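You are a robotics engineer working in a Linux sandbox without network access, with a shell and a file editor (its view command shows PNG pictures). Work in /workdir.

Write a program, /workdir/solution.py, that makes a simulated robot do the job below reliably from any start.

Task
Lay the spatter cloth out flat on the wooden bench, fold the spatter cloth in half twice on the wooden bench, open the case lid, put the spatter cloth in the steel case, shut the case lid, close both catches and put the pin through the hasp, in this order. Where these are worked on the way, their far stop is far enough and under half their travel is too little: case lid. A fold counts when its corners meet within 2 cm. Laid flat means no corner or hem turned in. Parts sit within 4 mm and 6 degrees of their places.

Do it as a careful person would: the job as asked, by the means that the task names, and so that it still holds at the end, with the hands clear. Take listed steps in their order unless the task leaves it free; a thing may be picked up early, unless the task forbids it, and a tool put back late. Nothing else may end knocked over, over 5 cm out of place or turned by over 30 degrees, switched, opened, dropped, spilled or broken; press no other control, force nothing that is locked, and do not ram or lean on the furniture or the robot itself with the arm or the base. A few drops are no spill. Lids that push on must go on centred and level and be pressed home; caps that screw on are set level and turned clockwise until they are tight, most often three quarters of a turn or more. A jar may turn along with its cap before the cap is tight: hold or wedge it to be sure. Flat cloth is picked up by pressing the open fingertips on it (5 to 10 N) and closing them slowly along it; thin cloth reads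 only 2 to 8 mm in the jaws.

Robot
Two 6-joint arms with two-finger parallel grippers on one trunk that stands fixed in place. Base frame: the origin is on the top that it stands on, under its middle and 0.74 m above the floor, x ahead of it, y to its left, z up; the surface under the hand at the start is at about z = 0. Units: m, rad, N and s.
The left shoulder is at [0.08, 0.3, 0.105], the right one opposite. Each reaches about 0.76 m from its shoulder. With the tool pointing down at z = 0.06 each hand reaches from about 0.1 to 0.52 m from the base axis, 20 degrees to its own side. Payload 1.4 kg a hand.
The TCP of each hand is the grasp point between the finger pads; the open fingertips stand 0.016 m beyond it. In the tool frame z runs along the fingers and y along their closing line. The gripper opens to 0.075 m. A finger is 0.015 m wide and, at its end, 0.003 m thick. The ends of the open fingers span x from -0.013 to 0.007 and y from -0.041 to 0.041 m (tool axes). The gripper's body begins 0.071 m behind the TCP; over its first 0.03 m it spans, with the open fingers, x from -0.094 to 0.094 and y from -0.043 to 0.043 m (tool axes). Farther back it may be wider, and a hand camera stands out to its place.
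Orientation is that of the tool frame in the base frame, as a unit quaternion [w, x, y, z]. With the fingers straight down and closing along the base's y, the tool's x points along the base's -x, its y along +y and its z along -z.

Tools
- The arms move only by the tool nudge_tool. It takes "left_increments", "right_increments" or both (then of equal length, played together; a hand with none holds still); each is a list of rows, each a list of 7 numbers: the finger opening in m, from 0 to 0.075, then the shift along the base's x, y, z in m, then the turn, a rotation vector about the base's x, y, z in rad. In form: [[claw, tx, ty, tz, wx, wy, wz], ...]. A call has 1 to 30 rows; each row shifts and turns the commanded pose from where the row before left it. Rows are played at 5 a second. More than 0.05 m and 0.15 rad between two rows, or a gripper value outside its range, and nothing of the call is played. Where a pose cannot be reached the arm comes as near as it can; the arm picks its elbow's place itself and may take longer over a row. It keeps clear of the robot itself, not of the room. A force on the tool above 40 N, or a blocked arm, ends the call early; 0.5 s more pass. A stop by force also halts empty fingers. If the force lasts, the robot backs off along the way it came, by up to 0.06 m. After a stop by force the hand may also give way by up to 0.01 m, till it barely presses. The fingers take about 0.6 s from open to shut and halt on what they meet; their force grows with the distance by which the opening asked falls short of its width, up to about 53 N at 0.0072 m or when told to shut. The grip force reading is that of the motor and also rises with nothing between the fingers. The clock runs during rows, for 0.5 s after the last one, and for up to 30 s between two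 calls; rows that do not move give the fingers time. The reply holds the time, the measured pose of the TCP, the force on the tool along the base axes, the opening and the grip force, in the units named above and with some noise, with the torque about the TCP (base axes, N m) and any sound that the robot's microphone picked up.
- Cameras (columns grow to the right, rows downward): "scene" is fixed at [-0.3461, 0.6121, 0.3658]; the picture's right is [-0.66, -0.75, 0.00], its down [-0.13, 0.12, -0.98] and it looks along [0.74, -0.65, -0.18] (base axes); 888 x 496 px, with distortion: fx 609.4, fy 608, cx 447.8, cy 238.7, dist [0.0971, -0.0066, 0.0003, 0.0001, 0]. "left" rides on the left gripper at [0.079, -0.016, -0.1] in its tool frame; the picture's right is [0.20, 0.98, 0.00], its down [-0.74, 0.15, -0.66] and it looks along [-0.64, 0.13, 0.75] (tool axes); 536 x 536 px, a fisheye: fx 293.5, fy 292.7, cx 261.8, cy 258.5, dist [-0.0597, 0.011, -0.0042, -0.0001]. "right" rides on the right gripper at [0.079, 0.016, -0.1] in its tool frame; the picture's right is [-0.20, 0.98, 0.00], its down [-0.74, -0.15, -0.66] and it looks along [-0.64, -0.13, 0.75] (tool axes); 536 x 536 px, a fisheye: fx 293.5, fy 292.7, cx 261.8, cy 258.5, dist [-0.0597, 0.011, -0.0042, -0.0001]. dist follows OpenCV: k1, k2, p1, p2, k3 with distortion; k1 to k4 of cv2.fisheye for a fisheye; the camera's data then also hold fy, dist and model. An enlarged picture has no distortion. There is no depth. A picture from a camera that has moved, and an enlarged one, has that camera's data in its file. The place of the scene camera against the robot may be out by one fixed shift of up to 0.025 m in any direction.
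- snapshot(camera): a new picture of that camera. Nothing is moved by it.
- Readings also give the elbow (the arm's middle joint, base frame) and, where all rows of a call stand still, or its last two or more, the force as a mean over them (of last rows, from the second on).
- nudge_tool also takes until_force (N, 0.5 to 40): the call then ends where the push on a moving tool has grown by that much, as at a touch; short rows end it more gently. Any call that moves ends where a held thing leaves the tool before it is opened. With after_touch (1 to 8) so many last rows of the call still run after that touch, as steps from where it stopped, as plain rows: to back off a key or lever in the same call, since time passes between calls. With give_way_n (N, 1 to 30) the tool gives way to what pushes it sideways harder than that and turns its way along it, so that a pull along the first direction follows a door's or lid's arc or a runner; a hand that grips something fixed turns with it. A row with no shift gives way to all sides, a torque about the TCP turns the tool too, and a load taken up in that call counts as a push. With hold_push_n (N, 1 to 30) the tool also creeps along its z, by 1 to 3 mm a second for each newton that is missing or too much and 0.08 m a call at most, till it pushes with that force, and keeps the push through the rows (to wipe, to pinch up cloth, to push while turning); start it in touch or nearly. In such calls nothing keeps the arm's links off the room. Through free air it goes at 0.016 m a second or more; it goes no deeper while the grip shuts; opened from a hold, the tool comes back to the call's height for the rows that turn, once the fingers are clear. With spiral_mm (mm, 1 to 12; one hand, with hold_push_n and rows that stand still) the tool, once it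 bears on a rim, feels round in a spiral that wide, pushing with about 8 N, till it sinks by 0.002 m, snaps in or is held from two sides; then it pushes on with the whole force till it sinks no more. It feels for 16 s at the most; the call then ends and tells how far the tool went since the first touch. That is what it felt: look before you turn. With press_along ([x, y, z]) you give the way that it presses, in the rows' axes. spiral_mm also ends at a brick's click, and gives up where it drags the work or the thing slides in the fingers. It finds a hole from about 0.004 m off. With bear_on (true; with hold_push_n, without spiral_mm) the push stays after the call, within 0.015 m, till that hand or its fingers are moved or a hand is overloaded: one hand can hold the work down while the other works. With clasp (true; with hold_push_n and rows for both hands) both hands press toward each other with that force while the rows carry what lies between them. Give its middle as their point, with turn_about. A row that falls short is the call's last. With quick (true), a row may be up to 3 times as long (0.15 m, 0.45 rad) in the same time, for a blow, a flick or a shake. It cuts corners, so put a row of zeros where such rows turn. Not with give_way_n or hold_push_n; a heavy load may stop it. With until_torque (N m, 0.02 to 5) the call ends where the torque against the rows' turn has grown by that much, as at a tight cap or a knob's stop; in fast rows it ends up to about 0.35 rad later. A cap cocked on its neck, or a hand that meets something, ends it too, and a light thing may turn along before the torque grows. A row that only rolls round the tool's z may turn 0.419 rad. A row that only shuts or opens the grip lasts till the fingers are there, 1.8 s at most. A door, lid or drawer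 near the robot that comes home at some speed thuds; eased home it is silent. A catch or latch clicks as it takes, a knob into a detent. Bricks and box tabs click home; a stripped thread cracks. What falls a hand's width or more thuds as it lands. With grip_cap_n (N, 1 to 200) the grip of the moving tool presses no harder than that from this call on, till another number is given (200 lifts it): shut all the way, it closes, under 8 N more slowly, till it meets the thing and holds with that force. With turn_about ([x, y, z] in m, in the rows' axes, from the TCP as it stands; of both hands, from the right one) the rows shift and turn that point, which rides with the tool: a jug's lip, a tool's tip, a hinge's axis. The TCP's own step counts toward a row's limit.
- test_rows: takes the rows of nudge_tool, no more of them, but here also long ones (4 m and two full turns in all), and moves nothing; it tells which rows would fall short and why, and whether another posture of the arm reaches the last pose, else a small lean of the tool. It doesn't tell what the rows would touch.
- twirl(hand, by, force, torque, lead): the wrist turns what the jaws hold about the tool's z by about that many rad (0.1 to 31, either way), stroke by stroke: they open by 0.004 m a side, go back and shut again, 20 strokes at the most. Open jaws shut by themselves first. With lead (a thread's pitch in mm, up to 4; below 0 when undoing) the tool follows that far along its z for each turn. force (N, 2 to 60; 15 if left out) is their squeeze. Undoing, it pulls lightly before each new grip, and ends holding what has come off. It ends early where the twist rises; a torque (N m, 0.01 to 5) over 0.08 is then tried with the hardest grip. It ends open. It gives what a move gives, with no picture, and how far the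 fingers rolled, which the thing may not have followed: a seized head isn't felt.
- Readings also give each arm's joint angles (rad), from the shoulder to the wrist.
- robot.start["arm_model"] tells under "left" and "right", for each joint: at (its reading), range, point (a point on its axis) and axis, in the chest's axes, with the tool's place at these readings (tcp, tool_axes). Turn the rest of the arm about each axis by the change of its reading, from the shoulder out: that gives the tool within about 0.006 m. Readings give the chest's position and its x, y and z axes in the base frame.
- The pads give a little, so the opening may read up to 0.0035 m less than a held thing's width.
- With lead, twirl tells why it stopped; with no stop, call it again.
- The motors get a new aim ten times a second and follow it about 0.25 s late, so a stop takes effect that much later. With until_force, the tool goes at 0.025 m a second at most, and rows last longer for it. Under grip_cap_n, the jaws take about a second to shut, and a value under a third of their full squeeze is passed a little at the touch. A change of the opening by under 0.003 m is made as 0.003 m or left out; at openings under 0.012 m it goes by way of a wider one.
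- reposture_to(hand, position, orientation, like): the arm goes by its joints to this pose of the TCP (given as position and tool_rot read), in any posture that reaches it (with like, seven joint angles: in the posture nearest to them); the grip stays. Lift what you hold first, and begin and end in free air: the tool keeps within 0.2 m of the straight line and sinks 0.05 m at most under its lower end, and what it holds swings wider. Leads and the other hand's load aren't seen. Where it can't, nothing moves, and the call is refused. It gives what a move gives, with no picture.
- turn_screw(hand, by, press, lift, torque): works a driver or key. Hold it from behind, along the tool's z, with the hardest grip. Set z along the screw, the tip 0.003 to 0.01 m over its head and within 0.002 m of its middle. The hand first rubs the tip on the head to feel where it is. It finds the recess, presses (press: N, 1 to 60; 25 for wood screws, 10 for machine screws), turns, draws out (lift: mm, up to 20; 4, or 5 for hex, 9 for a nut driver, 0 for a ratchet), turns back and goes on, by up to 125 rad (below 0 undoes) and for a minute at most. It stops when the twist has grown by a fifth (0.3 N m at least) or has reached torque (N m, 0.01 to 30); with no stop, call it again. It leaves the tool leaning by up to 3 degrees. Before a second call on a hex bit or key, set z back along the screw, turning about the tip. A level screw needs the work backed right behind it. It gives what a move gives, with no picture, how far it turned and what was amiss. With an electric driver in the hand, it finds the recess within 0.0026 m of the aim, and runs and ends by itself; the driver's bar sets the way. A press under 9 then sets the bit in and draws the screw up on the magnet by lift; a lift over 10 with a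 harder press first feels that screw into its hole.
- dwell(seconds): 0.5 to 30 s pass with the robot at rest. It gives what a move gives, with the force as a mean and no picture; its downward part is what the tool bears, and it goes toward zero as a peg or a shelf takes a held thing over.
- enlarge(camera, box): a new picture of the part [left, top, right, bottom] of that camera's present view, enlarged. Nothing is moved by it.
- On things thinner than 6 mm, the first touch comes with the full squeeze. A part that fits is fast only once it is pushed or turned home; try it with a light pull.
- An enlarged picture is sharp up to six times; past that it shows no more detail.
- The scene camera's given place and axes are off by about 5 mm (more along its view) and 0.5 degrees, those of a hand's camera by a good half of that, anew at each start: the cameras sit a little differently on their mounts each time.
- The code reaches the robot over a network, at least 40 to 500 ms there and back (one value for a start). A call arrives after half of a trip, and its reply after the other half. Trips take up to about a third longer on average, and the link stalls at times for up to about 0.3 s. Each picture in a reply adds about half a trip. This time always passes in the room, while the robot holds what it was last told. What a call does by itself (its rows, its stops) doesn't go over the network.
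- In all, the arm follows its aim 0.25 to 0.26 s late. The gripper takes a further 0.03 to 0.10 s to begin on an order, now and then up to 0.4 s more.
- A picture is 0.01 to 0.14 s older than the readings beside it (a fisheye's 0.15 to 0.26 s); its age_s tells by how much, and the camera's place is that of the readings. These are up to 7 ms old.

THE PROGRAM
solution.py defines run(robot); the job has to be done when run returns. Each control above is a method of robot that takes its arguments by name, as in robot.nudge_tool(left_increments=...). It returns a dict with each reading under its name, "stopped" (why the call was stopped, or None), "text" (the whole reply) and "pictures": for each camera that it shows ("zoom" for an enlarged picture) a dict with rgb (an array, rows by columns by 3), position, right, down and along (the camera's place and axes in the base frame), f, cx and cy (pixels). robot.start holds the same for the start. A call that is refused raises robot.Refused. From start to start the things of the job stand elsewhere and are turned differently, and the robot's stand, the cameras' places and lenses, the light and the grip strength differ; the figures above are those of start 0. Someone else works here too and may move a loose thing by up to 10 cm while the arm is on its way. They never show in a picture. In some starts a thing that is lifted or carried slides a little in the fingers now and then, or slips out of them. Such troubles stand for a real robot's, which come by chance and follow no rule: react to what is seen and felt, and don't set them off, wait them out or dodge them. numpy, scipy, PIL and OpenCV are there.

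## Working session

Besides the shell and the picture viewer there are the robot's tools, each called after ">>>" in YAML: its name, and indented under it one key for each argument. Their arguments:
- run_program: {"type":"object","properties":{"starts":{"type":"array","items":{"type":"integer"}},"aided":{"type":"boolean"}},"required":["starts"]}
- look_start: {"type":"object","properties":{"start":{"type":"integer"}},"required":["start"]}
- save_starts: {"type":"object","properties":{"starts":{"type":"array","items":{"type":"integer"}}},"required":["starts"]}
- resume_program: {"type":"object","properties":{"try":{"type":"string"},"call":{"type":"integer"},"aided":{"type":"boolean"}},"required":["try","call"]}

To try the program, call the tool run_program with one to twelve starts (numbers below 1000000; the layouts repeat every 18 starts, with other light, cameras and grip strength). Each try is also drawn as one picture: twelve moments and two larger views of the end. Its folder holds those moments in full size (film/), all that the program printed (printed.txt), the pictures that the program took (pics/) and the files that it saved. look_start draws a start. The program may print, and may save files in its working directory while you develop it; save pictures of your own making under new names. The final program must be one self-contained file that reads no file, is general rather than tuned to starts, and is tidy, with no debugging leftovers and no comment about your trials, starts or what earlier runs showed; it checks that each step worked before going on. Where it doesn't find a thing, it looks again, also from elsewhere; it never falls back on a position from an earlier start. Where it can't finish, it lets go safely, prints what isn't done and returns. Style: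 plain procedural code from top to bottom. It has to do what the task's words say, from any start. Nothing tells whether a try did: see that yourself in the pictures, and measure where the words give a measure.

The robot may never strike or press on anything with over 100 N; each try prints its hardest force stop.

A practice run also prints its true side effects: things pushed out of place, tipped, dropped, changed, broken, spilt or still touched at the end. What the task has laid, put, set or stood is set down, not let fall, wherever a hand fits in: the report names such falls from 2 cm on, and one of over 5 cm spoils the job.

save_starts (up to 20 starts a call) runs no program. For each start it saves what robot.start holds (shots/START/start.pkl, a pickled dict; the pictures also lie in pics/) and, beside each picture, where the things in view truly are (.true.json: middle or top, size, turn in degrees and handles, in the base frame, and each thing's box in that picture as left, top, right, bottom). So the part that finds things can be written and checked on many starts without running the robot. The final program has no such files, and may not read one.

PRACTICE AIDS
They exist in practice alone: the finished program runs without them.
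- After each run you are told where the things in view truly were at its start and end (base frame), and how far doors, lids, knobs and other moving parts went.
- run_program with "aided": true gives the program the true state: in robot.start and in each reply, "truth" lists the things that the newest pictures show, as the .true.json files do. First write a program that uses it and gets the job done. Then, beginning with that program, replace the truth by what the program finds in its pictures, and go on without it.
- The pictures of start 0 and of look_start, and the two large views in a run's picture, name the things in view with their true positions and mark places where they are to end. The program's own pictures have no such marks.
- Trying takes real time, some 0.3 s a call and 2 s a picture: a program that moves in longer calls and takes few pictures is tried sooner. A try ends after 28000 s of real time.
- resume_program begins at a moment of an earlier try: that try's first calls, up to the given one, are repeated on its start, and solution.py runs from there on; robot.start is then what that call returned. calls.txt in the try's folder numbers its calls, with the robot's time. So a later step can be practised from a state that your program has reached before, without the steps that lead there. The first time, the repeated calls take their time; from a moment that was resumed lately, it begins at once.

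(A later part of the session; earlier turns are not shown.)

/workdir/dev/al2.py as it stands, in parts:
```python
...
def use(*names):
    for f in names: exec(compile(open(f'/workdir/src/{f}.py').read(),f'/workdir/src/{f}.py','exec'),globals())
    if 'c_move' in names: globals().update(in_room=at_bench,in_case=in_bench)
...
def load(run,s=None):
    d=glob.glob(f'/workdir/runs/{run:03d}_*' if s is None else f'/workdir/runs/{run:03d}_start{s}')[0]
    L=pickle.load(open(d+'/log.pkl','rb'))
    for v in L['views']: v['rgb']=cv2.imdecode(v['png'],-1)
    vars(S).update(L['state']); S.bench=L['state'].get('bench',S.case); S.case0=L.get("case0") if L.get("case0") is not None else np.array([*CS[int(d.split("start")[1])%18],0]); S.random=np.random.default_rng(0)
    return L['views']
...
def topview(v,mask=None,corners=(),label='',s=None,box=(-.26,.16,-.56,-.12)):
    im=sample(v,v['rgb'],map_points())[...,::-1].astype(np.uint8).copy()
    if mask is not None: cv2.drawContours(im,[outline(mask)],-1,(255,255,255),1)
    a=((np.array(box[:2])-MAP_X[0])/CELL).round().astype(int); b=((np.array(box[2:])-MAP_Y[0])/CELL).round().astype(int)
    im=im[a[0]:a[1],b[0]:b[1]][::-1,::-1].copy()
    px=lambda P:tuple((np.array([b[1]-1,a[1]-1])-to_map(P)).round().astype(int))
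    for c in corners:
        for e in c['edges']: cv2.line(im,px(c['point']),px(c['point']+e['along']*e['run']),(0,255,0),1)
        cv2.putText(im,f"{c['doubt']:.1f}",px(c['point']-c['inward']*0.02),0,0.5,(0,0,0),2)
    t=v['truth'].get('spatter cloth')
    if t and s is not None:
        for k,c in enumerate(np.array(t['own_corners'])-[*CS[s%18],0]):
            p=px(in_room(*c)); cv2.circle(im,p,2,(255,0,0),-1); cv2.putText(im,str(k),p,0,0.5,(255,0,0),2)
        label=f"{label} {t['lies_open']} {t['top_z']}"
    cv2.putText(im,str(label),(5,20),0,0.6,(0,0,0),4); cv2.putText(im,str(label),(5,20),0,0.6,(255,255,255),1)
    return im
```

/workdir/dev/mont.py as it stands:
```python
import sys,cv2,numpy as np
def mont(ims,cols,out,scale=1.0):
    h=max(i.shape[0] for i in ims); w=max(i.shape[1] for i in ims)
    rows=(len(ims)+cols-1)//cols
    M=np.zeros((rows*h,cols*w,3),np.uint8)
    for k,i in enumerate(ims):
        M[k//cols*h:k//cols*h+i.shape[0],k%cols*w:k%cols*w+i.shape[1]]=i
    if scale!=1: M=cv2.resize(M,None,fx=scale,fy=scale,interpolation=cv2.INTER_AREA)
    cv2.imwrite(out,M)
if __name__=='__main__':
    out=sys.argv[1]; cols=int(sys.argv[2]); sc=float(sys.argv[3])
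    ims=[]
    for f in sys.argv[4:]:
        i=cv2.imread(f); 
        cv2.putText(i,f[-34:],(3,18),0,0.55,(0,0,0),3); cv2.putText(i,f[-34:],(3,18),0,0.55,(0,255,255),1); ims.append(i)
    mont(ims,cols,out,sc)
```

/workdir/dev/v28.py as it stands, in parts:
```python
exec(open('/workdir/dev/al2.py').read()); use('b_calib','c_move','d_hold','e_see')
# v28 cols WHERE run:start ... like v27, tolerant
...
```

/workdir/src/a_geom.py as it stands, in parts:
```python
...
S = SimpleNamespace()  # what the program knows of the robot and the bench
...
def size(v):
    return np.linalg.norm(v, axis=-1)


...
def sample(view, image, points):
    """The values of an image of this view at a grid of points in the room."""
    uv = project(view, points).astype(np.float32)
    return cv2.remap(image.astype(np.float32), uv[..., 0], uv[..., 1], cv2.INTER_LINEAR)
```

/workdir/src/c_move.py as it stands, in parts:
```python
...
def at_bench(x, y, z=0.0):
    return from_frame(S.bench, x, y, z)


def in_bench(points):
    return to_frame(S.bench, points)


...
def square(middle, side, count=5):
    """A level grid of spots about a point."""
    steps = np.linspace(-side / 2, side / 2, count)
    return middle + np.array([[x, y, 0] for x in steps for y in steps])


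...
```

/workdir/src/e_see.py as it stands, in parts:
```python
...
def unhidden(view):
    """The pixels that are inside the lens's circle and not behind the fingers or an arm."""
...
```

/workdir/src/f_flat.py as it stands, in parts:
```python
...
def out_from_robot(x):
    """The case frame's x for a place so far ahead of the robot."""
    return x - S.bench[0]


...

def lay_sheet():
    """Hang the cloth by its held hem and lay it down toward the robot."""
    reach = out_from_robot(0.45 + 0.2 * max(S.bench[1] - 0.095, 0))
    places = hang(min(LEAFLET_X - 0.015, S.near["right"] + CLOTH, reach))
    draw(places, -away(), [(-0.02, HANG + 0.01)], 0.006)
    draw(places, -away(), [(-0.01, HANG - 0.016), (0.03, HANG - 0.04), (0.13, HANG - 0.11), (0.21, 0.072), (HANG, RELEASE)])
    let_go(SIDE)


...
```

View /workdir/dev/a.png

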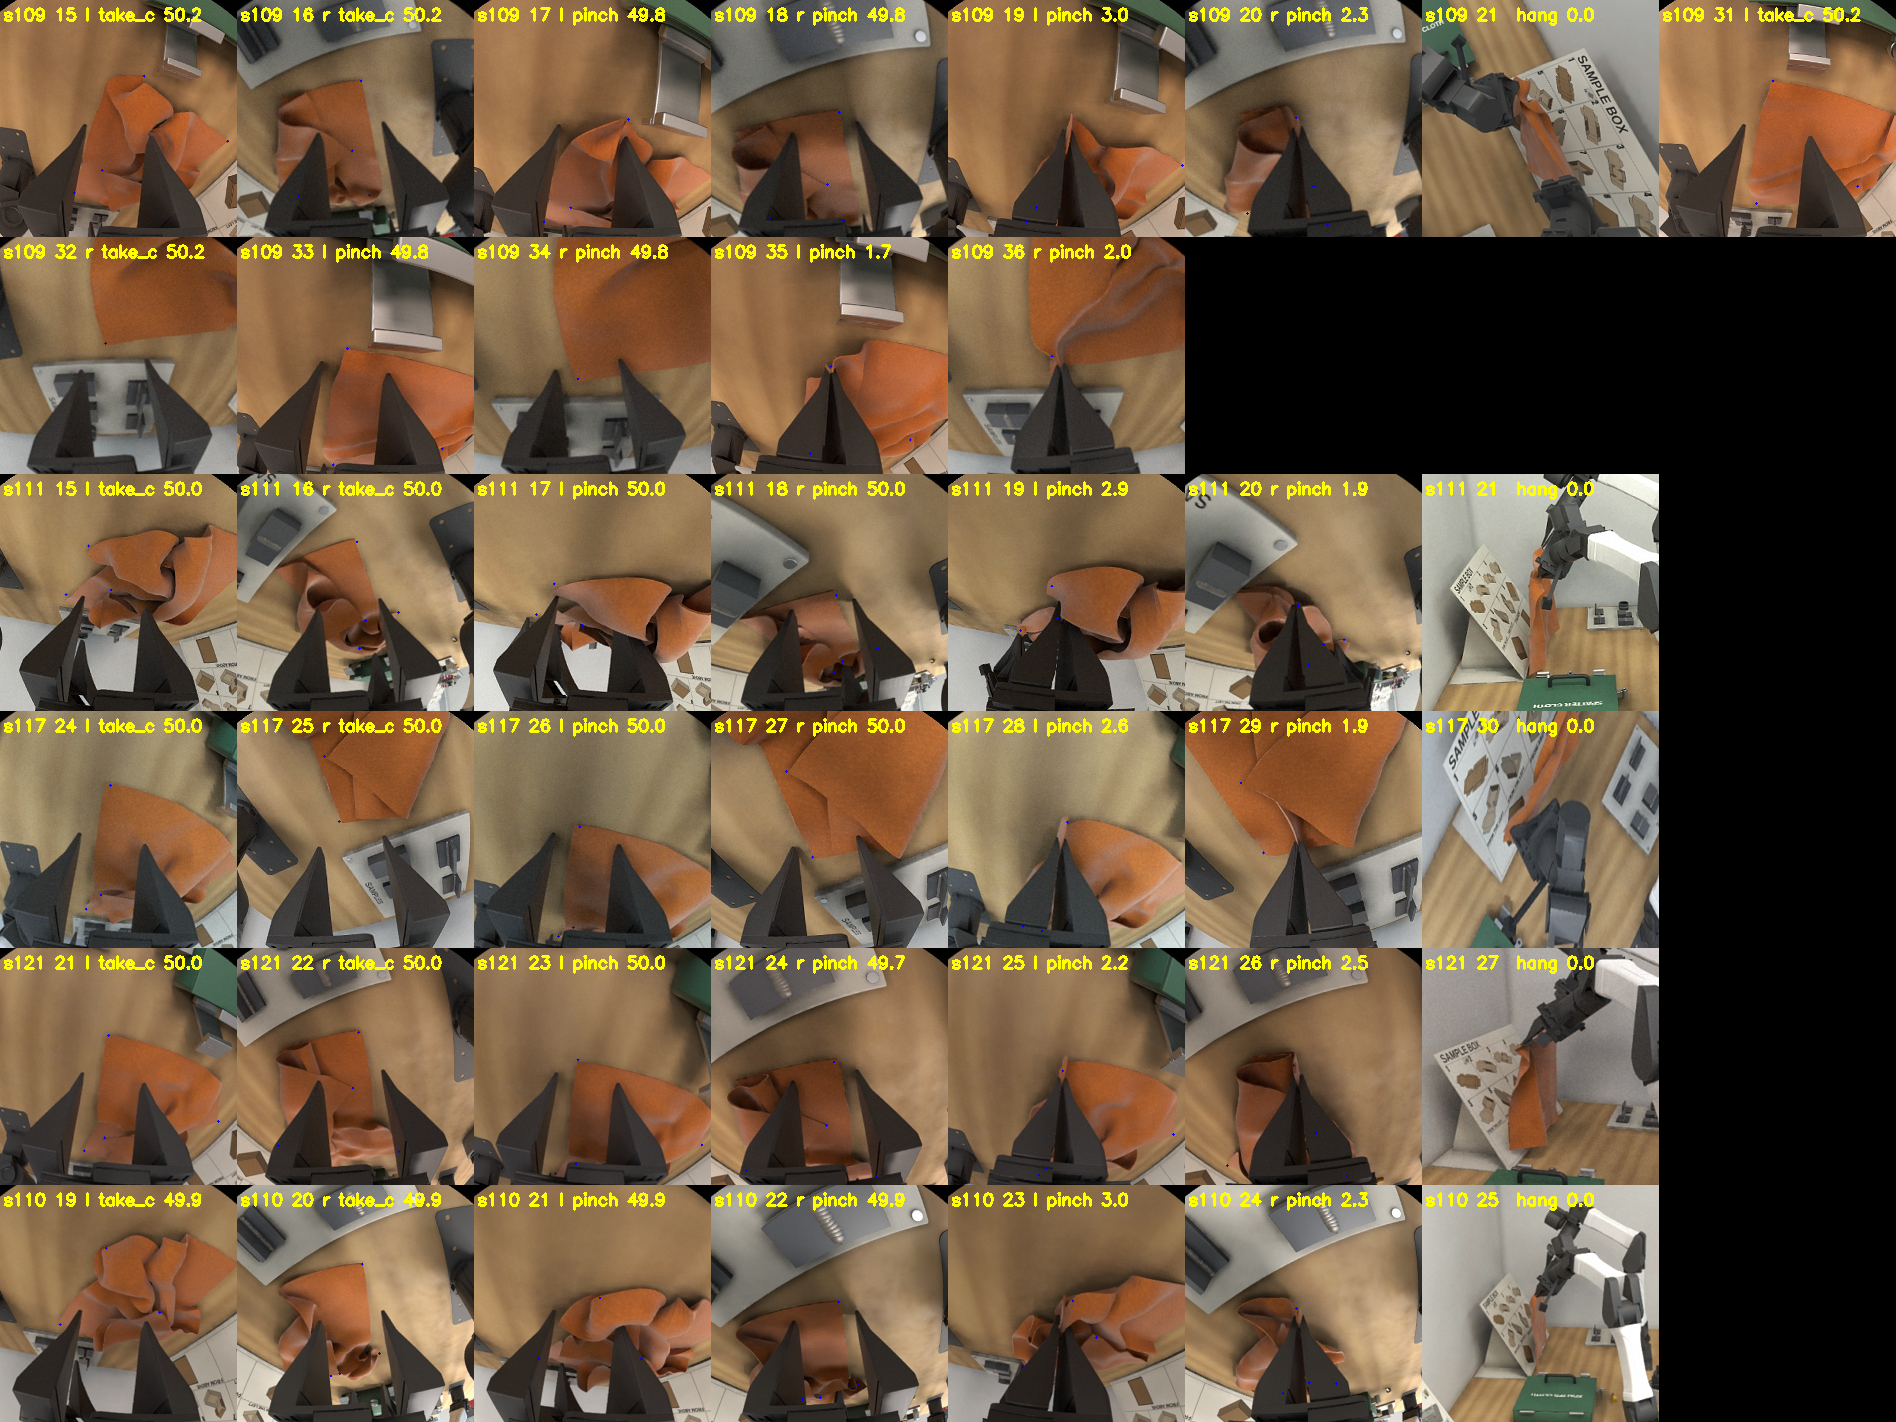

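```bash
cd /workdir && for d in runs/021_* runs/028_* runs/020_*; do echo -n "$(basename $d): "; grep -E "STATE|LAY|SWAP|FAILED| turn |drag " $d/log.txt | awk '{ if ($4=="STATE") { if ($5 ~ /fold/) exit; printf "%s=%s ", substr($5,1,4),$6} else printf "%s ", $4 }' | cut -c1-420; echo; done; ls src/old src/old/*/ | head -40
```

```text
021_start0: flat=0.3 turn flat=0.36 turn flat=0.41 drag view view flat=0.58 flat=0.99 

021_start1: flat=0.29 turn flat=0.33 drag view view flat=0.46 flat=0.94 drag view view flat=0.89 flat=0.54 flat=0.96 drag view push=0.95 

021_start10: flat=0.27 turn flat=0.32 turn flat=0.35 drag view view flat=0.51 flat=0.99 drag view push=0.98 

021_start12: flat=0.31 turn flat=0.36 drag view view flat=0.49 flat=0.99 drag view push=0.95 

021_start13: flat=0.24 turn flat=0.3 turn flat=0.31 drag view view flat=0.34 drag view view flat=0.4 flat=0.79 drag view drag view flat=0.51 drag view view flat=0.78 drag view view flat=0.81 flat=0.81 drag view drag view 

021_start17: flat=0.27 turn flat=0.31 drag view view flat=0.5 drag view view flat=0.54 flat=1 drag view push=0.93 agai=0.94 drag view push=0.91 

021_start2: flat=0.28 turn flat=0.29 drag view view flat=0.4 drag view view flat=0.42 flat=0.99 drag view push=0.94 

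021_start3: flat=0.29 turn flat=0.31 drag view view flat=0.42 drag view view flat=0.44 drag FAILED flat=0.44 drag FAILED flat=0.44 drag FAILED flat=0.44 flat=0.44 drag view view flat=0.48 flat=0.48 flat=0.48 drag view view flat=0.48 flat=0.48 flat=0.48 flat=0.48 flat=0.48 flat=0.48 flat=0.48 

021_start4: flat=0.29 turn flat=0.4 turn flat=0.42 drag view view flat=0.56 flat=0.9 turn flat=0.65 turn flat=0.61 flat=0.89 drag view view flat=0.88 drag view view flat=0.86 drag view flat=0.85 

021_start7: flat=0.28 turn flat=0.41 turn flat=0.44 drag view view flat=0.54 flat=0.98 drag view push=0.98 

021_start8: flat=0.3 turn flat=0.34 drag view view flat=0.38 drag view view flat=0.4 flat=0.95 turn flat=0.67 turn flat=0.58 flat=0.89 drag view view flat=0.92 drag view view flat=0.91 drag view flat=0.9 

021_start9: flat=0.27 turn flat=0.32 drag view view flat=0.49 flat=0.5 flat=0.77 turn flat=0.69 turn flat=0.63 drag view view flat=0.79 drag view flat=0.77 flat=0.97 drag view push=0.98 

028_start108: flat=0.3 turn turn=0.36 drag near=0.53 drag near=0.57 LAY flat=0.99 drag hem=0.96 drag hem=0.95 

028_start109: flat=0.29 turn turn=0.35 drag near=0.46 LAY flat=0.98 drag hem=0.91 

028_start110: flat=0.28 turn turn=0.29 drag near=0.38 drag near=0.4 LAY flat=0.97 drag near=0.86 SWAP flat=0.51 LAY flat=0.62 drag near=0.62 drag near=0.62 drag near=0.62 drag near=0.6 LAY flat=0.58 drag near=0.58 drag near=0.58 drag near=0.55 LAY flat=0.62 turn flat=0.55 turn flat=0.54 turn flat=0.53 drag near=0.64 drag near=0.64 drag 

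028_start111: flat=0.29 turn turn=0.35 drag near=0.42 near=0.42 drag near=0.55 LAY flat=0.96 drag near=0.96 drag near=0.96 drag near=0.92 SWAP flat=0.56 near=0.56 LAY flat=1 drag hem=0.94 

028_start112: flat=0.29 turn turn=0.38 drag near=0.52 LAY flat=0.96 drag hem=0.97 drag hem=0.97 

028_start115: flat=0.28 turn turn=0.35 turn turn=0.38 drag near=0.59 drag near=0.62 LAY flat=0.98 

028_start116: flat=0.3 turn turn=0.35 drag near=0.5 LAY flat=1 drag hem=0.85 

028_start117: flat=0.27 turn turn=0.32 drag near=0.46 near=0.47 near=0.48 LAY flat=0.98 drag hem=0.94 drag hem=0.91 

028_start118: flat=0.27 turn turn=0.33 drag near=0.52 LAY flat=1 drag hem=0.98 drag hem=0.95 

028_start120: flat=0.31 turn turn=0.34 drag near=0.44 LAY flat=0.54 turn flat=0.51 LAY flat=0.99 drag hem=0.92 

028_start121: flat=0.24 turn turn=0.31 drag near=0.46 drag near=0.5 near=0.49 LAY flat=0.76 turn flat=0.56 turn flat=0.5 LAY flat=0.96 drag near=0.97 drag near=0.95 drag near=0.93 SWAP flat=0.57 LAY flat=0.99 drag hem=0.96 

028_start125: 
020_start0: flat=0.3 turn flat=0.41 drag view view flat=0.59 flat=0.97 drag view view flat=0.88 flat=0.97 drag view view flat=0.87 drag view view flat=0.91 flat=0.97 drag view view 

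020_start1: flat=0.29 turn flat=0.32 drag view view flat=0.37 drag view view flat=0.39 flat=0.67 drag view view flat=0.83 drag view view flat=0.84 flat=0.94 drag view view flat=0.84 drag view view 

020_start10: flat=0.27 turn flat=0.33 drag view view flat=0.45 drag view view flat=0.54 flat=0.97 drag view view flat=0.85 flat=0.96 drag view view flat=0.83 flat=0.98 drag view view flat=0.83 drag view view 

020_start12: flat=0.31 turn flat=0.34 drag view view flat=0.45 drag view view flat=0.52 flat=0.91 drag view view flat=0.81 flat=0.94 drag view view flat=0.81 

020_start13: flat=0.24 turn flat=0.3 drag view view flat=0.43 drag view view flat=0.49 flat=0.86 drag view view flat=0.75 drag view view flat=0.78 drag 

020_start17: flat=0.27 turn flat=0.32 drag drag view drag view flat=0.34 drag drag view drag view flat=0.36 flat=0.63 drag view view flat=0.64 drag view flat=0.65 flat=0.64 drag view view flat=0.63 drag view view 

020_start2: flat=0.28 turn flat=0.28 drag view view flat=0.36 drag view view flat=0.36 flat=0.55 drag view view flat=0.58 flat=0.45 turn flat=0.43 drag view view flat=0.37 drag view view flat=0.47 drag view view flat=0.5 

020_start3: flat=0.29 turn flat=0.32 drag view view flat=0.4 drag view view flat=0.42 flat=0.52 drag view view flat=0.61 drag view view flat=0.61 drag view view flat=0.62 flat=0.62 flat=0.62 drag view view flat=0.63 flat=0.63 

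020_start4: flat=0.29 turn flat=0.4 drag drag view drag view flat=0.56 drag drag view drag view flat=0.54 drag view flat=0.5 flat=0.94 drag view view flat=0.85 flat=0.98 drag view view flat=0.86 flat=0.94 drag view view 

020_start7: flat=0.28 turn flat=0.35 drag view view flat=0.55 flat=0.97 drag view view flat=0.84 drag view view flat=0.91 drag view view flat=0.94 flat=0.95 drag view view flat=0.81 drag view view flat=0.88 drag view view 

020_start8: flat=0.3 turn flat=0.34 drag view view flat=0.41 drag view view flat=0.45 flat=0.97 drag view view flat=0.82 flat=0.96 drag view view flat=0.82 flat=0.96 drag view view flat=0.81 

020_start9: flat=0.27 turn flat=0.32 drag view view flat=0.46 drag view view flat=0.51 flat=0.54 flat=0.79 drag view view flat=0.64 flat=0.72 drag view view flat=0.62 

src/old:
d_hold.py
e_see.py
e_see_x10.py
f_flat.py
f_flat_x10.py
s026
s028
x1.py
x2.py
x3.py
x4.py
x5.py
x6.py
x7.py

src/old/s026/:
a_geom.py
b_calib.py
c_move.py
d_hold.py
dev.py
e_see.py
f_flat.py
g_fold.py
h_case.py
x10.py
x11.py
x12.py
x13.py
x14.py
x15.py
x8.py
x9.py

src/old/s028/:
a_geom.py
b_calib.py
c_move.py
d_hold.py
```

```bash
cd /workdir && cat src/e_see.py
```

```text
# ---------------------------------------------------------------- seeing the cloth

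CLOTH = 0.303  # its side
CELL = 0.001
MAP_X, MAP_Y = np.arange(-0.40, 0.25, CELL), np.arange(-0.70, 0.0, CELL)  # in the bench's frame


def tints(view):
    """How much redder than green, and how much greener than blue, each pixel is; and the same for the wood."""
    rgb = np.log(cv2.GaussianBlur(view["rgb"].astype(np.float32), (0, 0), 0.8) + 3)
    red, yellow = rgb[..., 0] - rgb[..., 1], rgb[..., 1] - rgb[..., 2]
    wood = (red > 0.08) & (red < 0.33) & (yellow > 0.2) & (yellow < 0.55)
    usual = (np.median(red[wood]), np.median(yellow[wood])) if wood.sum() > 3000 else (0.2, 0.35)
    return red - usual[0], yellow - usual[1]


def orangeness(view):
    """About 1 on the cloth and 0 on the wood."""
    red, yellow = tints(view)
    return np.where(red > yellow + 0.4, 0, (red - 0.4 * yellow) / 0.21)


def wooden(view):
    red, yellow = tints(view)
    return (abs(red) < 0.1) & (abs(yellow) < 0.17) & (orangeness(view) < 0.5)


def unhidden(view):
    """The pixels that are inside the lens's circle and not behind the fingers or an arm."""
    mask = np.zeros(view["rgb"].shape[:2], np.uint8)
    cv2.circle(mask, (int(view["cx"]), int(view["cy"])), 272, 1, -1)
    mask[:3] = mask[:, :3] = mask[:, -3:] = mask[355:] = 0
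    p, R = true_tool(view["hand"], view["q"], S.errors[view["hand"]])
    finger = np.array([[0.009, -0.002, 0.019], [0.009, 0.006, 0.019], [0.009, 0.03, -0.054], [0.009, 0.03, -0.07],
                       [-0.05, -0.002, -0.06], [-0.013, -0.002, 0.016]]) + [0, view["grip"] / 2, 0]
    for side in (1, -1):
        cv2.fillPoly(mask, [project(view, p + (finger * [1, side, 1]) @ R.T).round().astype(np.int32)], 0)
    small = rays(view, np.mgrid[0:mask.shape[0]:4, 0:mask.shape[1]:4][::-1].transpose(1, 2, 0) + 1.5)
    hidden = behind_arms(view["eye"], small.reshape(-1, 3), *view["arms"]).reshape(small.shape[:2])
    return mask * ~cv2.resize(hidden.astype(np.uint8), mask.shape[::-1], interpolation=cv2.INTER_NEAREST).astype(bool)


def map_points(z=0.001):
    return at_bench(MAP_X[:, None], MAP_Y, z)


def from_map(pixels, z=0.001):
    return at_bench(MAP_X[0] + CELL * pixels[..., 1], MAP_Y[0] + CELL * pixels[..., 0], z)


def cloth_map(views, z=0.001):
    """The bench cells that the cloth covers in every view that shows them."""
    points = map_points(z)
    seen = [sample(view, unhidden(view), points) > 0.99 for view in views]
    orange = np.min([np.where(s, sample(view, orangeness(view), points), 9) for view, s in zip(views, seen)], 0)
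    seen = np.any(seen, 0)
    mask = cv2.morphologyEx((seen & (orange > 0.5)).astype(np.uint8), cv2.MORPH_CLOSE, np.ones((5, 5)))
    parts = blobs(mask, 3000)
    return cv2.drawContours(0 * mask, [outline(parts[0])], -1, 1, -1) if parts else None


def corners_of(mask):
    """The sharp, square corners of an outline, each with its two straight edges and how far these run."""
    line = from_map(outline(mask).astype(float))
    run = np.r_[0, np.cumsum(size(np.diff(line[::5], axis=0)))]
    line = np.stack([np.interp(np.arange(0, run[-1], CELL), np.interp(np.arange(len(line)) / 5, np.arange(len(run)), run), c)
                     for c in line.T], -1)
    ahead, behind = unit(np.roll(line, -18, 0) - line), unit(np.roll(line, 18, 0) - line)
    sharp = np.where(np.cross(ahead, behind)[:, 2] > 0, (ahead * behind).sum(1), -1)
    found = []
    for k in np.nonzero((sharp > -0.55) & (sharp >= np.max([np.roll(sharp, s) for s in range(-14, 15)], 0)))[0]:
        edges = []
        for way in (1, -1):
            side = line[(k + way * np.arange(4, 330)) % len(line)]
            for count in (22, 30, 45, 70, 100, 130, 160, 190, 210, 230, 250, 270, 290):
                middle = side[:count].mean(0)
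                along = np.linalg.svd(side[:count] - middle, full_matrices=False)[2][0]
                bow = size(np.cross(side[:count] - middle, along)).max()
                if count > 22 and bow > 0.0015 + 0.015 * count * CELL:
                    break
                if count <= 45:
                    edge = dict(middle=middle, along=along * np.sign(along @ (middle - line[k])), bow=bow)
                edge["run"] = (count + 4) * CELL
            edges.append(edge)
        a, b = edges
        skew = np.arcsin(np.clip(a["along"] @ b["along"], -1, 1))
        if abs(skew) < 0.6:
            gone = np.linalg.lstsq(np.c_[a["along"], -b["along"]], b["middle"] - a["middle"], rcond=None)[0][0]
            point = a["middle"] + gone * a["along"]
            doubt = abs(skew) / 0.2 + size(line - point).min() / 0.004 + (a["bow"] + b["bow"]) / 0.004
            found.append(dict(point=point, edges=edges, inward=unit(a["along"] + b["along"]), doubt=doubt))
    return found


def roughness(view, points):
    """How strongly the cloth's shading breaks at a grid of points 1 mm apart: hems and creases stand out."""
    shade = np.log(sample(view, view["rgb"].sum(-1, dtype=np.float32), points) + 10)
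    return abs(cv2.GaussianBlur(shade, (0, 0), 1.2) - cv2.GaussianBlur(shade, (0, 0), 3))


def corners_in(view):
    """The corners that one view shows clear of anything that hides the cloth, with how rough each is."""
    mask, found = cloth_map([view]), []
    for corner in [] if mask is None else corners_of(mask):
        a, b = (edge["along"] for edge in corner["edges"])
        steps = np.arange(-0.006, 0.06, CELL)
        patch = corner["point"] + steps[:, None, None] * a + steps[:, None] * b
        seen = sample(view, unhidden(view), patch) > 0.99
        if seen[:25, :25].all():
            inner = roughness(view, patch[10:, 10:])[3:-10, 3:-10][seen[13:-10, 13:-10]]
            found.append(dict(corner, rough=np.percentile(inner, 97)))
    return found


def sure_corners(views):
    """The corners on which views from different sides agree, and which so lie on the bench; the surest first."""
    sightings = sorted((c for view in views for c in corners_in(view)), key=lambda c: c["doubt"])
    sure = []
    while sightings:
        first = sightings[0]
        alike = [size(c["point"] - first["point"]) < 0.01 and c["inward"] @ first["inward"] > 0.9 for c in sightings]
        group = [c for c, same in zip(sightings, alike) if same]
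        sightings = [c for c, same in zip(sightings, alike) if not same]
        if len(group) > 1:
            points, rough = np.array([c["point"] for c in group]), min(c["rough"] for c in group)
            doubt = np.mean([c["doubt"] for c in group]) + size(points.std(0)) / 0.003 + min(rough / 0.06, 1.5)
            sure.append(dict(first, point=points.mean(0), rough=rough, doubt=doubt))
    return sorted(sure, key=lambda c: c["doubt"])


def survey(middle):
    """Views of the cloth, sought first about `middle`, that show all its rim twice; and its outline."""
    park("left")
    views, spots = [], square(middle, 0.36)
    for _ in range(5):
        views.append(look_over("right", spots, views))
        mask = cloth_map(views)
        if mask is None:
            spots = square(middle, 0.5, 7)
            continue
        rim = outline(cv2.dilate(mask, np.ones((15, 15))))
        spots = from_map(rim[::len(rim) // 36])
        if (np.sum([shows("right", view["q"], spots)[0] for view in views], 0) >= 2).all():
            break
    if mask is None:
        raise Failed("the cloth was not found")
    return views, mask


def rim_of(mask):
    return from_map(outline(mask).astype(float))


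def middle_of(mask):
    return from_map(np.argwhere(mask).mean(0)[::-1], 0)


def corner_near(view, point, inward, reach=0.03):
    """The square corner that a view shows about a point, as (place, inward), or None."""
    steps, fits = np.arange(-reach, reach + 0.02, CELL), []
    orange, clear = np.clip(orangeness(view), 0, 1), unhidden(view)
    for angle in np.arange(-0.3, 0.31, 0.05):
        a, b = level(heading(inward) + angle - np.pi / 4), level(heading(inward) + angle + np.pi / 4)
        patch = point + steps[:, None, None] * a + steps[:, None] * b
        seen = (sample(view, clear, patch) > 0.99) & (size(patch - point - 0.01 * inward) < reach + 0.008)
        votes = (2 * sample(view, orange, patch) - 1) * seen
        within = votes[::-1, ::-1].cumsum(0).cumsum(1)[::-1, ::-1]
        i, j = np.unravel_index(np.argmax(within), within.shape)
        wrong = np.maximum(votes, 0).sum() - within[i, j]
        edges = min(seen[max(i - 3, 0), j:j + 25].sum(), seen[i:i + 25, max(j - 3, 0)].sum())
        if min(i, j) > 2 and edges > 8 and within[i, j] > 120 and wrong < 0.15 * within[i, j]:
            fits.append((wrong, patch[i, j] - CELL / 2 * (a + b), unit(a + b)))
    note("corner_near", *((min(f[0] for f in fits), min(fits, key=lambda fit: fit[0])[1] - point) if fits else ()))  # dev
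    return min(fits, key=lambda fit: fit[0])[1:] if fits else None


def into_cloth(corners):
    """The way into the cloth from the hem between a left and a right corner."""
    return np.cross(UP, unit(corners["right"] - corners["left"]) * [1, 1, 0])


def end_in(views, corners, reach=0.04):
    """Fit a square end as broad as these corners are apart to the bare wood that the views show round it.

    Returns its corners, and how far inside it the wood reaches on average."""
    middle, breadth = (corners["left"] + corners["right"]) / 2, size(corners["right"] - corners["left"])
    ahead, aside = np.arange(-reach, reach + 0.02, CELL), np.arange(-breadth / 2 - reach, breadth / 2 + reach, CELL)
    layers = [(view, wooden(view) * clear, (orangeness(view) > 0.5) * clear) for view in views for clear in [unhidden(view)]]
    count, fits = int(breadth / CELL), []
    for angle in np.arange(-0.25, 0.251, 0.01):
        way = level(heading(into_cloth(corners)) + angle)
        patch = middle + ahead[:, None, None] * way + aside[:, None] * np.cross(way, UP)
        wood = np.max([sample(view, bare, patch) for view, bare, _ in layers], 0)
        cloth = np.max([sample(view, orange, patch) for view, _, orange in layers], 0) * (1 - wood)
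        wood_in, cloth_in = (cells[::-1].cumsum(0)[::-1].cumsum(1) for cells in (wood, cloth))
        wood_in, cloth_in = (cells[:, count:] - cells[:, :-count] for cells in (wood_in, cloth_in))
        cost = 2 * wood_in + cloth.sum() - cloth_in
        i, j = np.unravel_index(np.argmin(cost), cost.shape)
        ends = {"left": patch[i, j] - CELL / 2 * way, "right": patch[i, j + count] - CELL / 2 * way}
        fits.append((cost[i, j], ends, wood_in[i, j] / count * CELL if cloth_in[i, j] > 8 * count else 1))
    return min(fits, key=lambda fit: fit[0])[1:]


def bundle(mask):
    """The least rectangle round an outline: its corners from the near left one counterclockwise, and its sides."""
    box = from_map(cv2.boxPoints(cv2.minAreaRect(outline(mask))))
    box = box[np.argsort((heading(box - box.mean(0)) - S.bench[2] - np.pi / 2) % (2 * np.pi))]
    return box, size(box[[1, 3]] - box[0])


def spread_of(mask):
    """The share of the whole cloth's area that an outline covers."""
    return mask.sum() * (CELL / CLOTH) ** 2


def turn_between(before, after):
    """By how much an outline has turned counterclockwise since an earlier one."""
    angles, reaches = np.radians(np.arange(0, 360, 5)), []
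    for mask in (before, after):
        rim = rim_of(mask) - middle_of(mask)
        reaches.append([(size(rim) * (abs(wrap(heading(rim) - angle)) < 0.07)).max() for angle in angles])
    steps = np.arange(-4, 28)
    return angles[1] * steps[np.argmax([np.corrcoef(np.roll(reaches[0], k), reaches[1])[0, 1] for k in steps])]
```

```bash
cd /workdir && cat > dev/v29.py <<'E'
exec(open('/workdir/dev/al2.py').read()); use('b_calib','c_move','d_hold','e_see')
# states right after a lay, with lo<=open<hi:  v29.py COLS lo hi runs...
cols=int(sys.argv[1]); lo,hi=map(float,sys.argv[2:4]); ims=[]; W=int(1900/cols)
for run in map(int,sys.argv[4:]):
  for s in sorted(int(d.split('start')[1]) for d in glob.glob(f'/workdir/runs/{run:03d}_*')):
    try: V=load(run,s)
    except Exception: continue
    laid=False
    for i,v in enumerate(V):
        if str(v.get('tag','')).startswith('fold') and not os.environ.get('ALL'): break
        if 'lay_sheet' in v['where']: laid=True
        if v.get('tag') and laid:
            laid=False; T=v['truth']['spatter cloth']
            if not lo<=T['lies_open']<hi: continue
            both=[u for u in V[max(i-2,0):i+1] if u.get('hand')=='right' and u['where'][-1]=='look_over']
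            C=at_bench(*(np.array(T['own_corners'])-S.case0).T); m=at_bench(out_from_robot(.29) if 0 else .29-S.bench[0],-.33)
            u=max(both,key=lambda u:sample(u,unhidden(u),square(m,.33,9)[None]).sum()-30*size(u['eye'][:2]-m[:2]))
            h=.22; z=.004; l=in_bench(m); g=np.linspace(h,-h,W); P=at_bench(l[0]+g[:,None],l[1]+g,z)
            im=sample(u,u['rgb'],P)[...,::-1].astype(np.uint8).copy()
            for k,c in enumerate(C):
                c2=in_bench(u['eye']+(c-u['eye'])*(z-u['eye'][2])/(c[2]-u['eye'][2])); p=(int((h-(c2[1]-l[1]))/2/h*W),int((h-(c2[0]-l[0]))/2/h*W))
                cv2.circle(im,p,2,(255,0,0),-1); cv2.putText(im,f'{k}',p,0,0.45,(255,0,0),1)
            lab=f"{run}:{s} v{i} {T['lies_open']}"
            cv2.putText(im,lab,(5,15),0,0.5,(0,0,0),4); cv2.putText(im,lab,(5,15),0,0.5,(255,255,255),1); ims.append(im)
print(len(ims)); mont(ims,cols,'/workdir/dev/a.png',1.0)
E
python3 dev/v29.py 8 .3 .975 20 21 28
```

```text
43
```

View /workdir/dev/a.png

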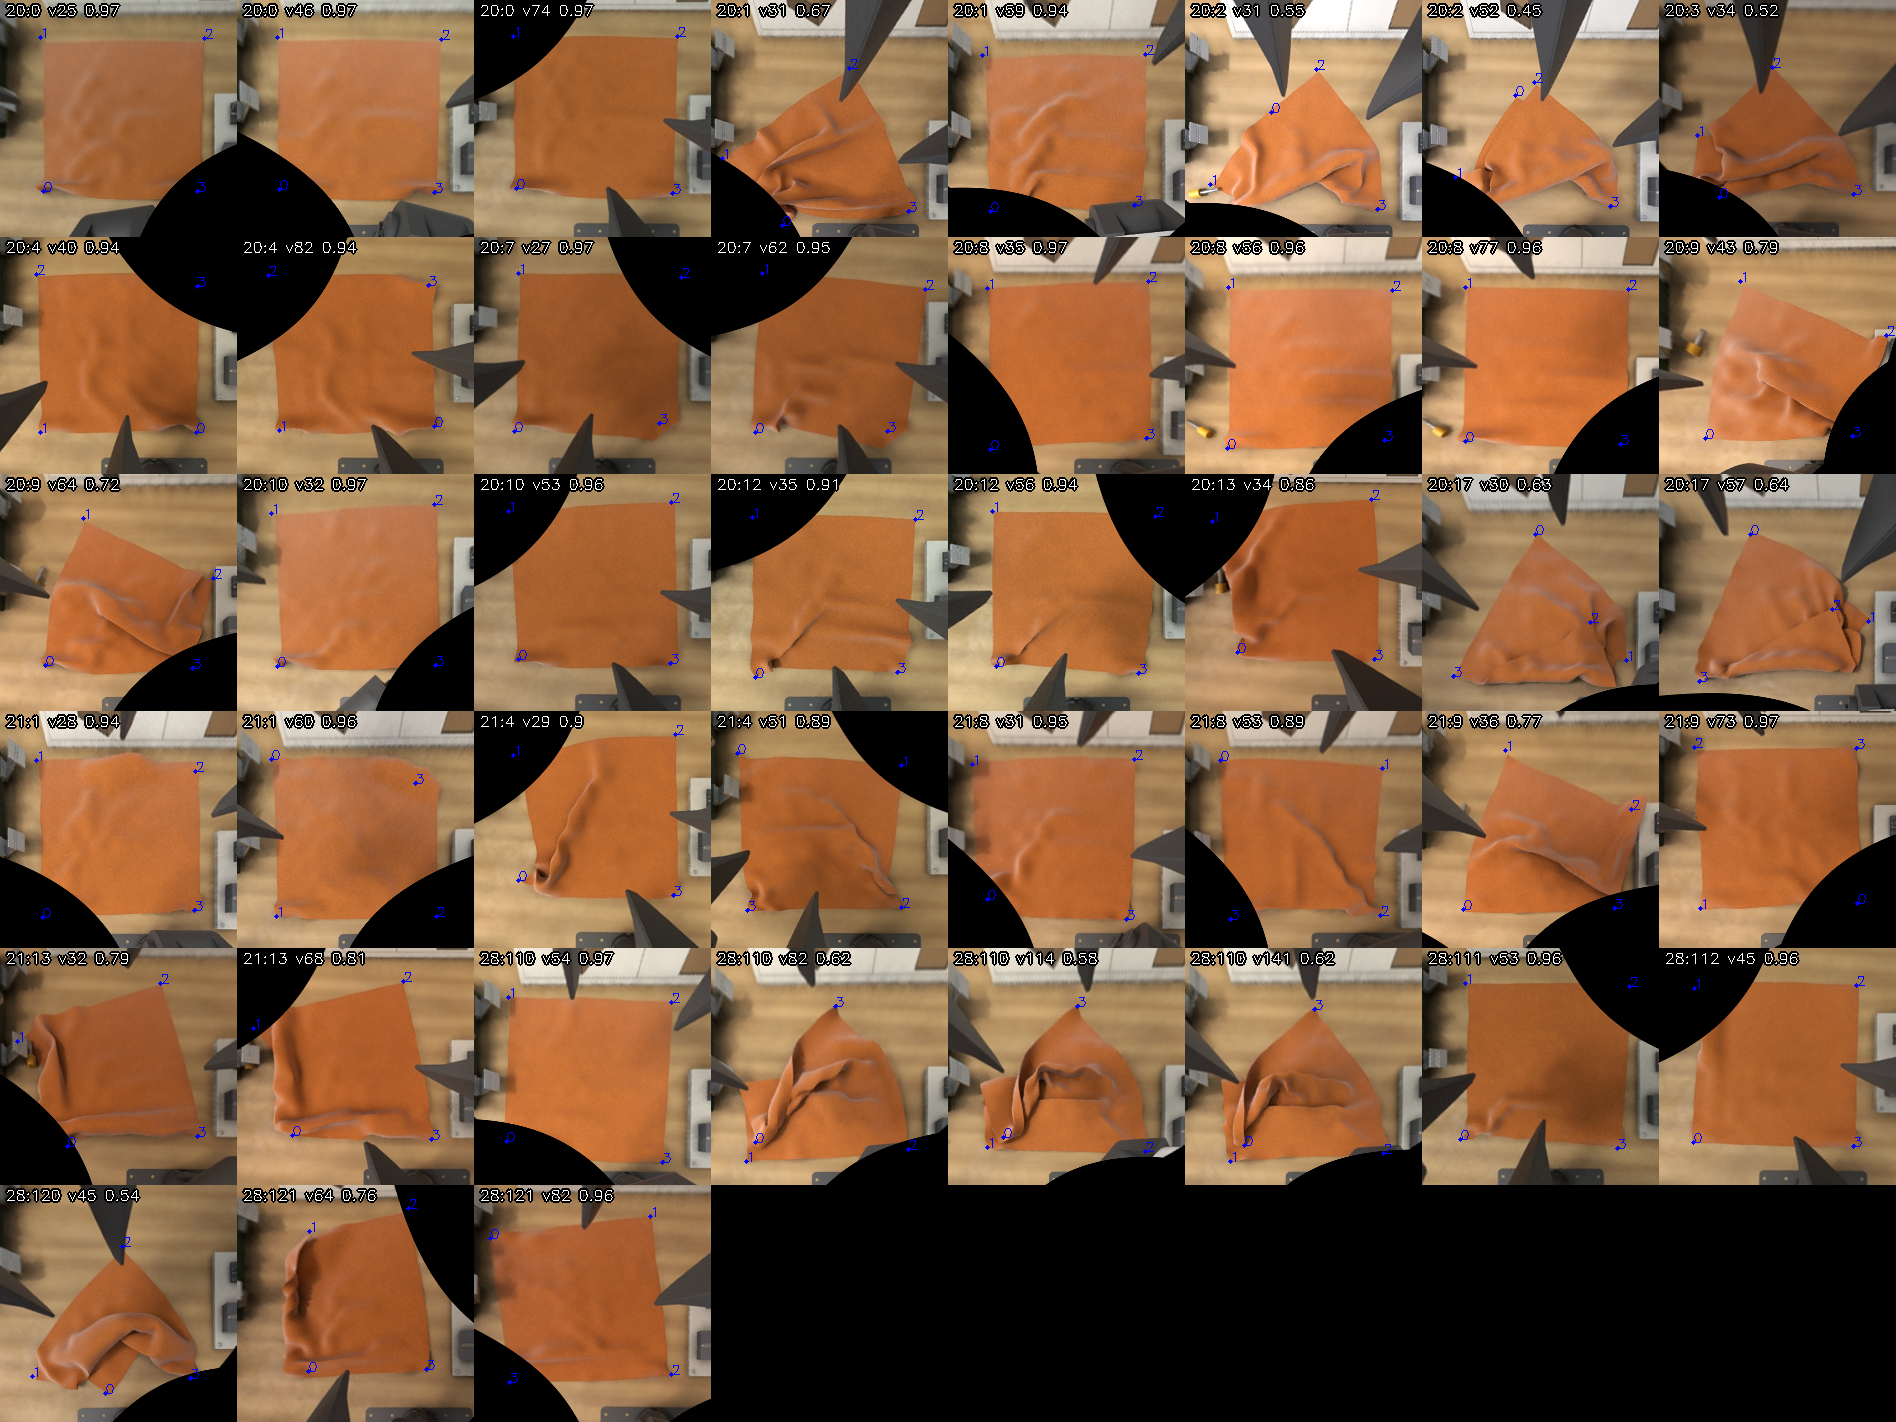

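```bash
cd /workdir
cat dev/mk.py; for s in 108 112 115 116 118; do grep -E "view .*ridge2/(pinch|shots)" runs/031_start$s/log.txt | head -4 | python3 -c "
import sys,re,numpy as np
print([ (np.array(eval(re.search(r'(\[\[.*\]\])',l)[1])).mean(0)[:2]*1000).round().tolist() for l in sys.stdin])"; done; python3 - <<'E'
import pickle
for r,s in ((21,0),(21,17),(20,4)):
    d=pickle.load(open(f'/workdir/runs/{r:03d}_start{s}/log.pkl','rb')); print(d.keys(), list(d['state']), [v.get('position') for v in d['views'] if not v.get('hand')][:1])
E
```

```text
# mk.py [experiment [RUN]] : dev build (with the saved states of that run, for resumes) ; mk.py final : the plain program
import sys,pickle,glob,re,zlib,base64
src=''.join(open(f).read() for f in sorted(glob.glob('/workdir/src/[a-z]_*.py')))
if sys.argv[1:]==['final']:
    src=''.join(l for l in src.splitlines(True) if not l.rstrip().endswith('# dev'))
else:
    src+=open('/workdir/src/dev.py').read()
    if len(sys.argv)>1: src+=open(f'/workdir/src/{sys.argv[1]}.py').read()
    saved={}
    for run in sys.argv[2:]:
        for d in glob.glob(f'/workdir/runs/{int(run):03d}_*'):
            L=pickle.load(open(d+'/log.pkl','rb')); s=int(re.search(r'start(\d+)',d).group(1))
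            v=[v for v in L['views'] if v.get('model')=='fisheye']
            sc=[u['position'] for u in L['views'] if not u.get('hand')]
            if v: saved[s]=dict(scene=sc[0] if sc else saved.get(s,{}).get('scene',[9,9,9]),state=L['state'],case0=L['case0'],q=[u['q'].round(4).tolist() for u in v]+saved.get(s,{}).get('q',[]))
    if saved: src+=f"\nSAVED={base64.b64encode(zlib.compress(pickle.dumps(saved)))!r}\n"
open('/workdir/solution.py','w').write(src)
[[-10.0, -332.0], [-40.0, -325.0], [-39.0, -323.0], [-39.0, -323.0]]
[[-60.0, -331.0], [-90.0, -332.0], [-87.0, -332.0], [-87.0, -332.0]]
[[-62.0, -327.0], [-104.0, -328.0], [-104.0, -327.0], [-104.0, -327.0]]
[[34.0, -332.0], [19.0, -333.0], [18.0, -332.0], [18.0, -332.0]]
[[-67.0, -333.0], [-86.0, -328.0], [-84.0, -325.0], [-84.0, -325.0]]
dict_keys(['views', 'state', 'start']) ['grip', 'errors', 'case', 'lid_open', 'far', 'side', 'pile', 'held'] [array([-0.3461,  0.6121,  0.3658])]
dict_keys(['views', 'state', 'start']) ['grip', 'errors', 'case', 'lid_open', 'far', 'side', 'pile', 'held'] [array([-0.8624,  0.5385,  0.5177])]
dict_keys(['views', 'state', 'start']) ['grip', 'errors', 'case', 'lid_open', 'far', 'side', 'pile', 'held'] [array([0.1151, 0.8225, 0.4728])]
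```

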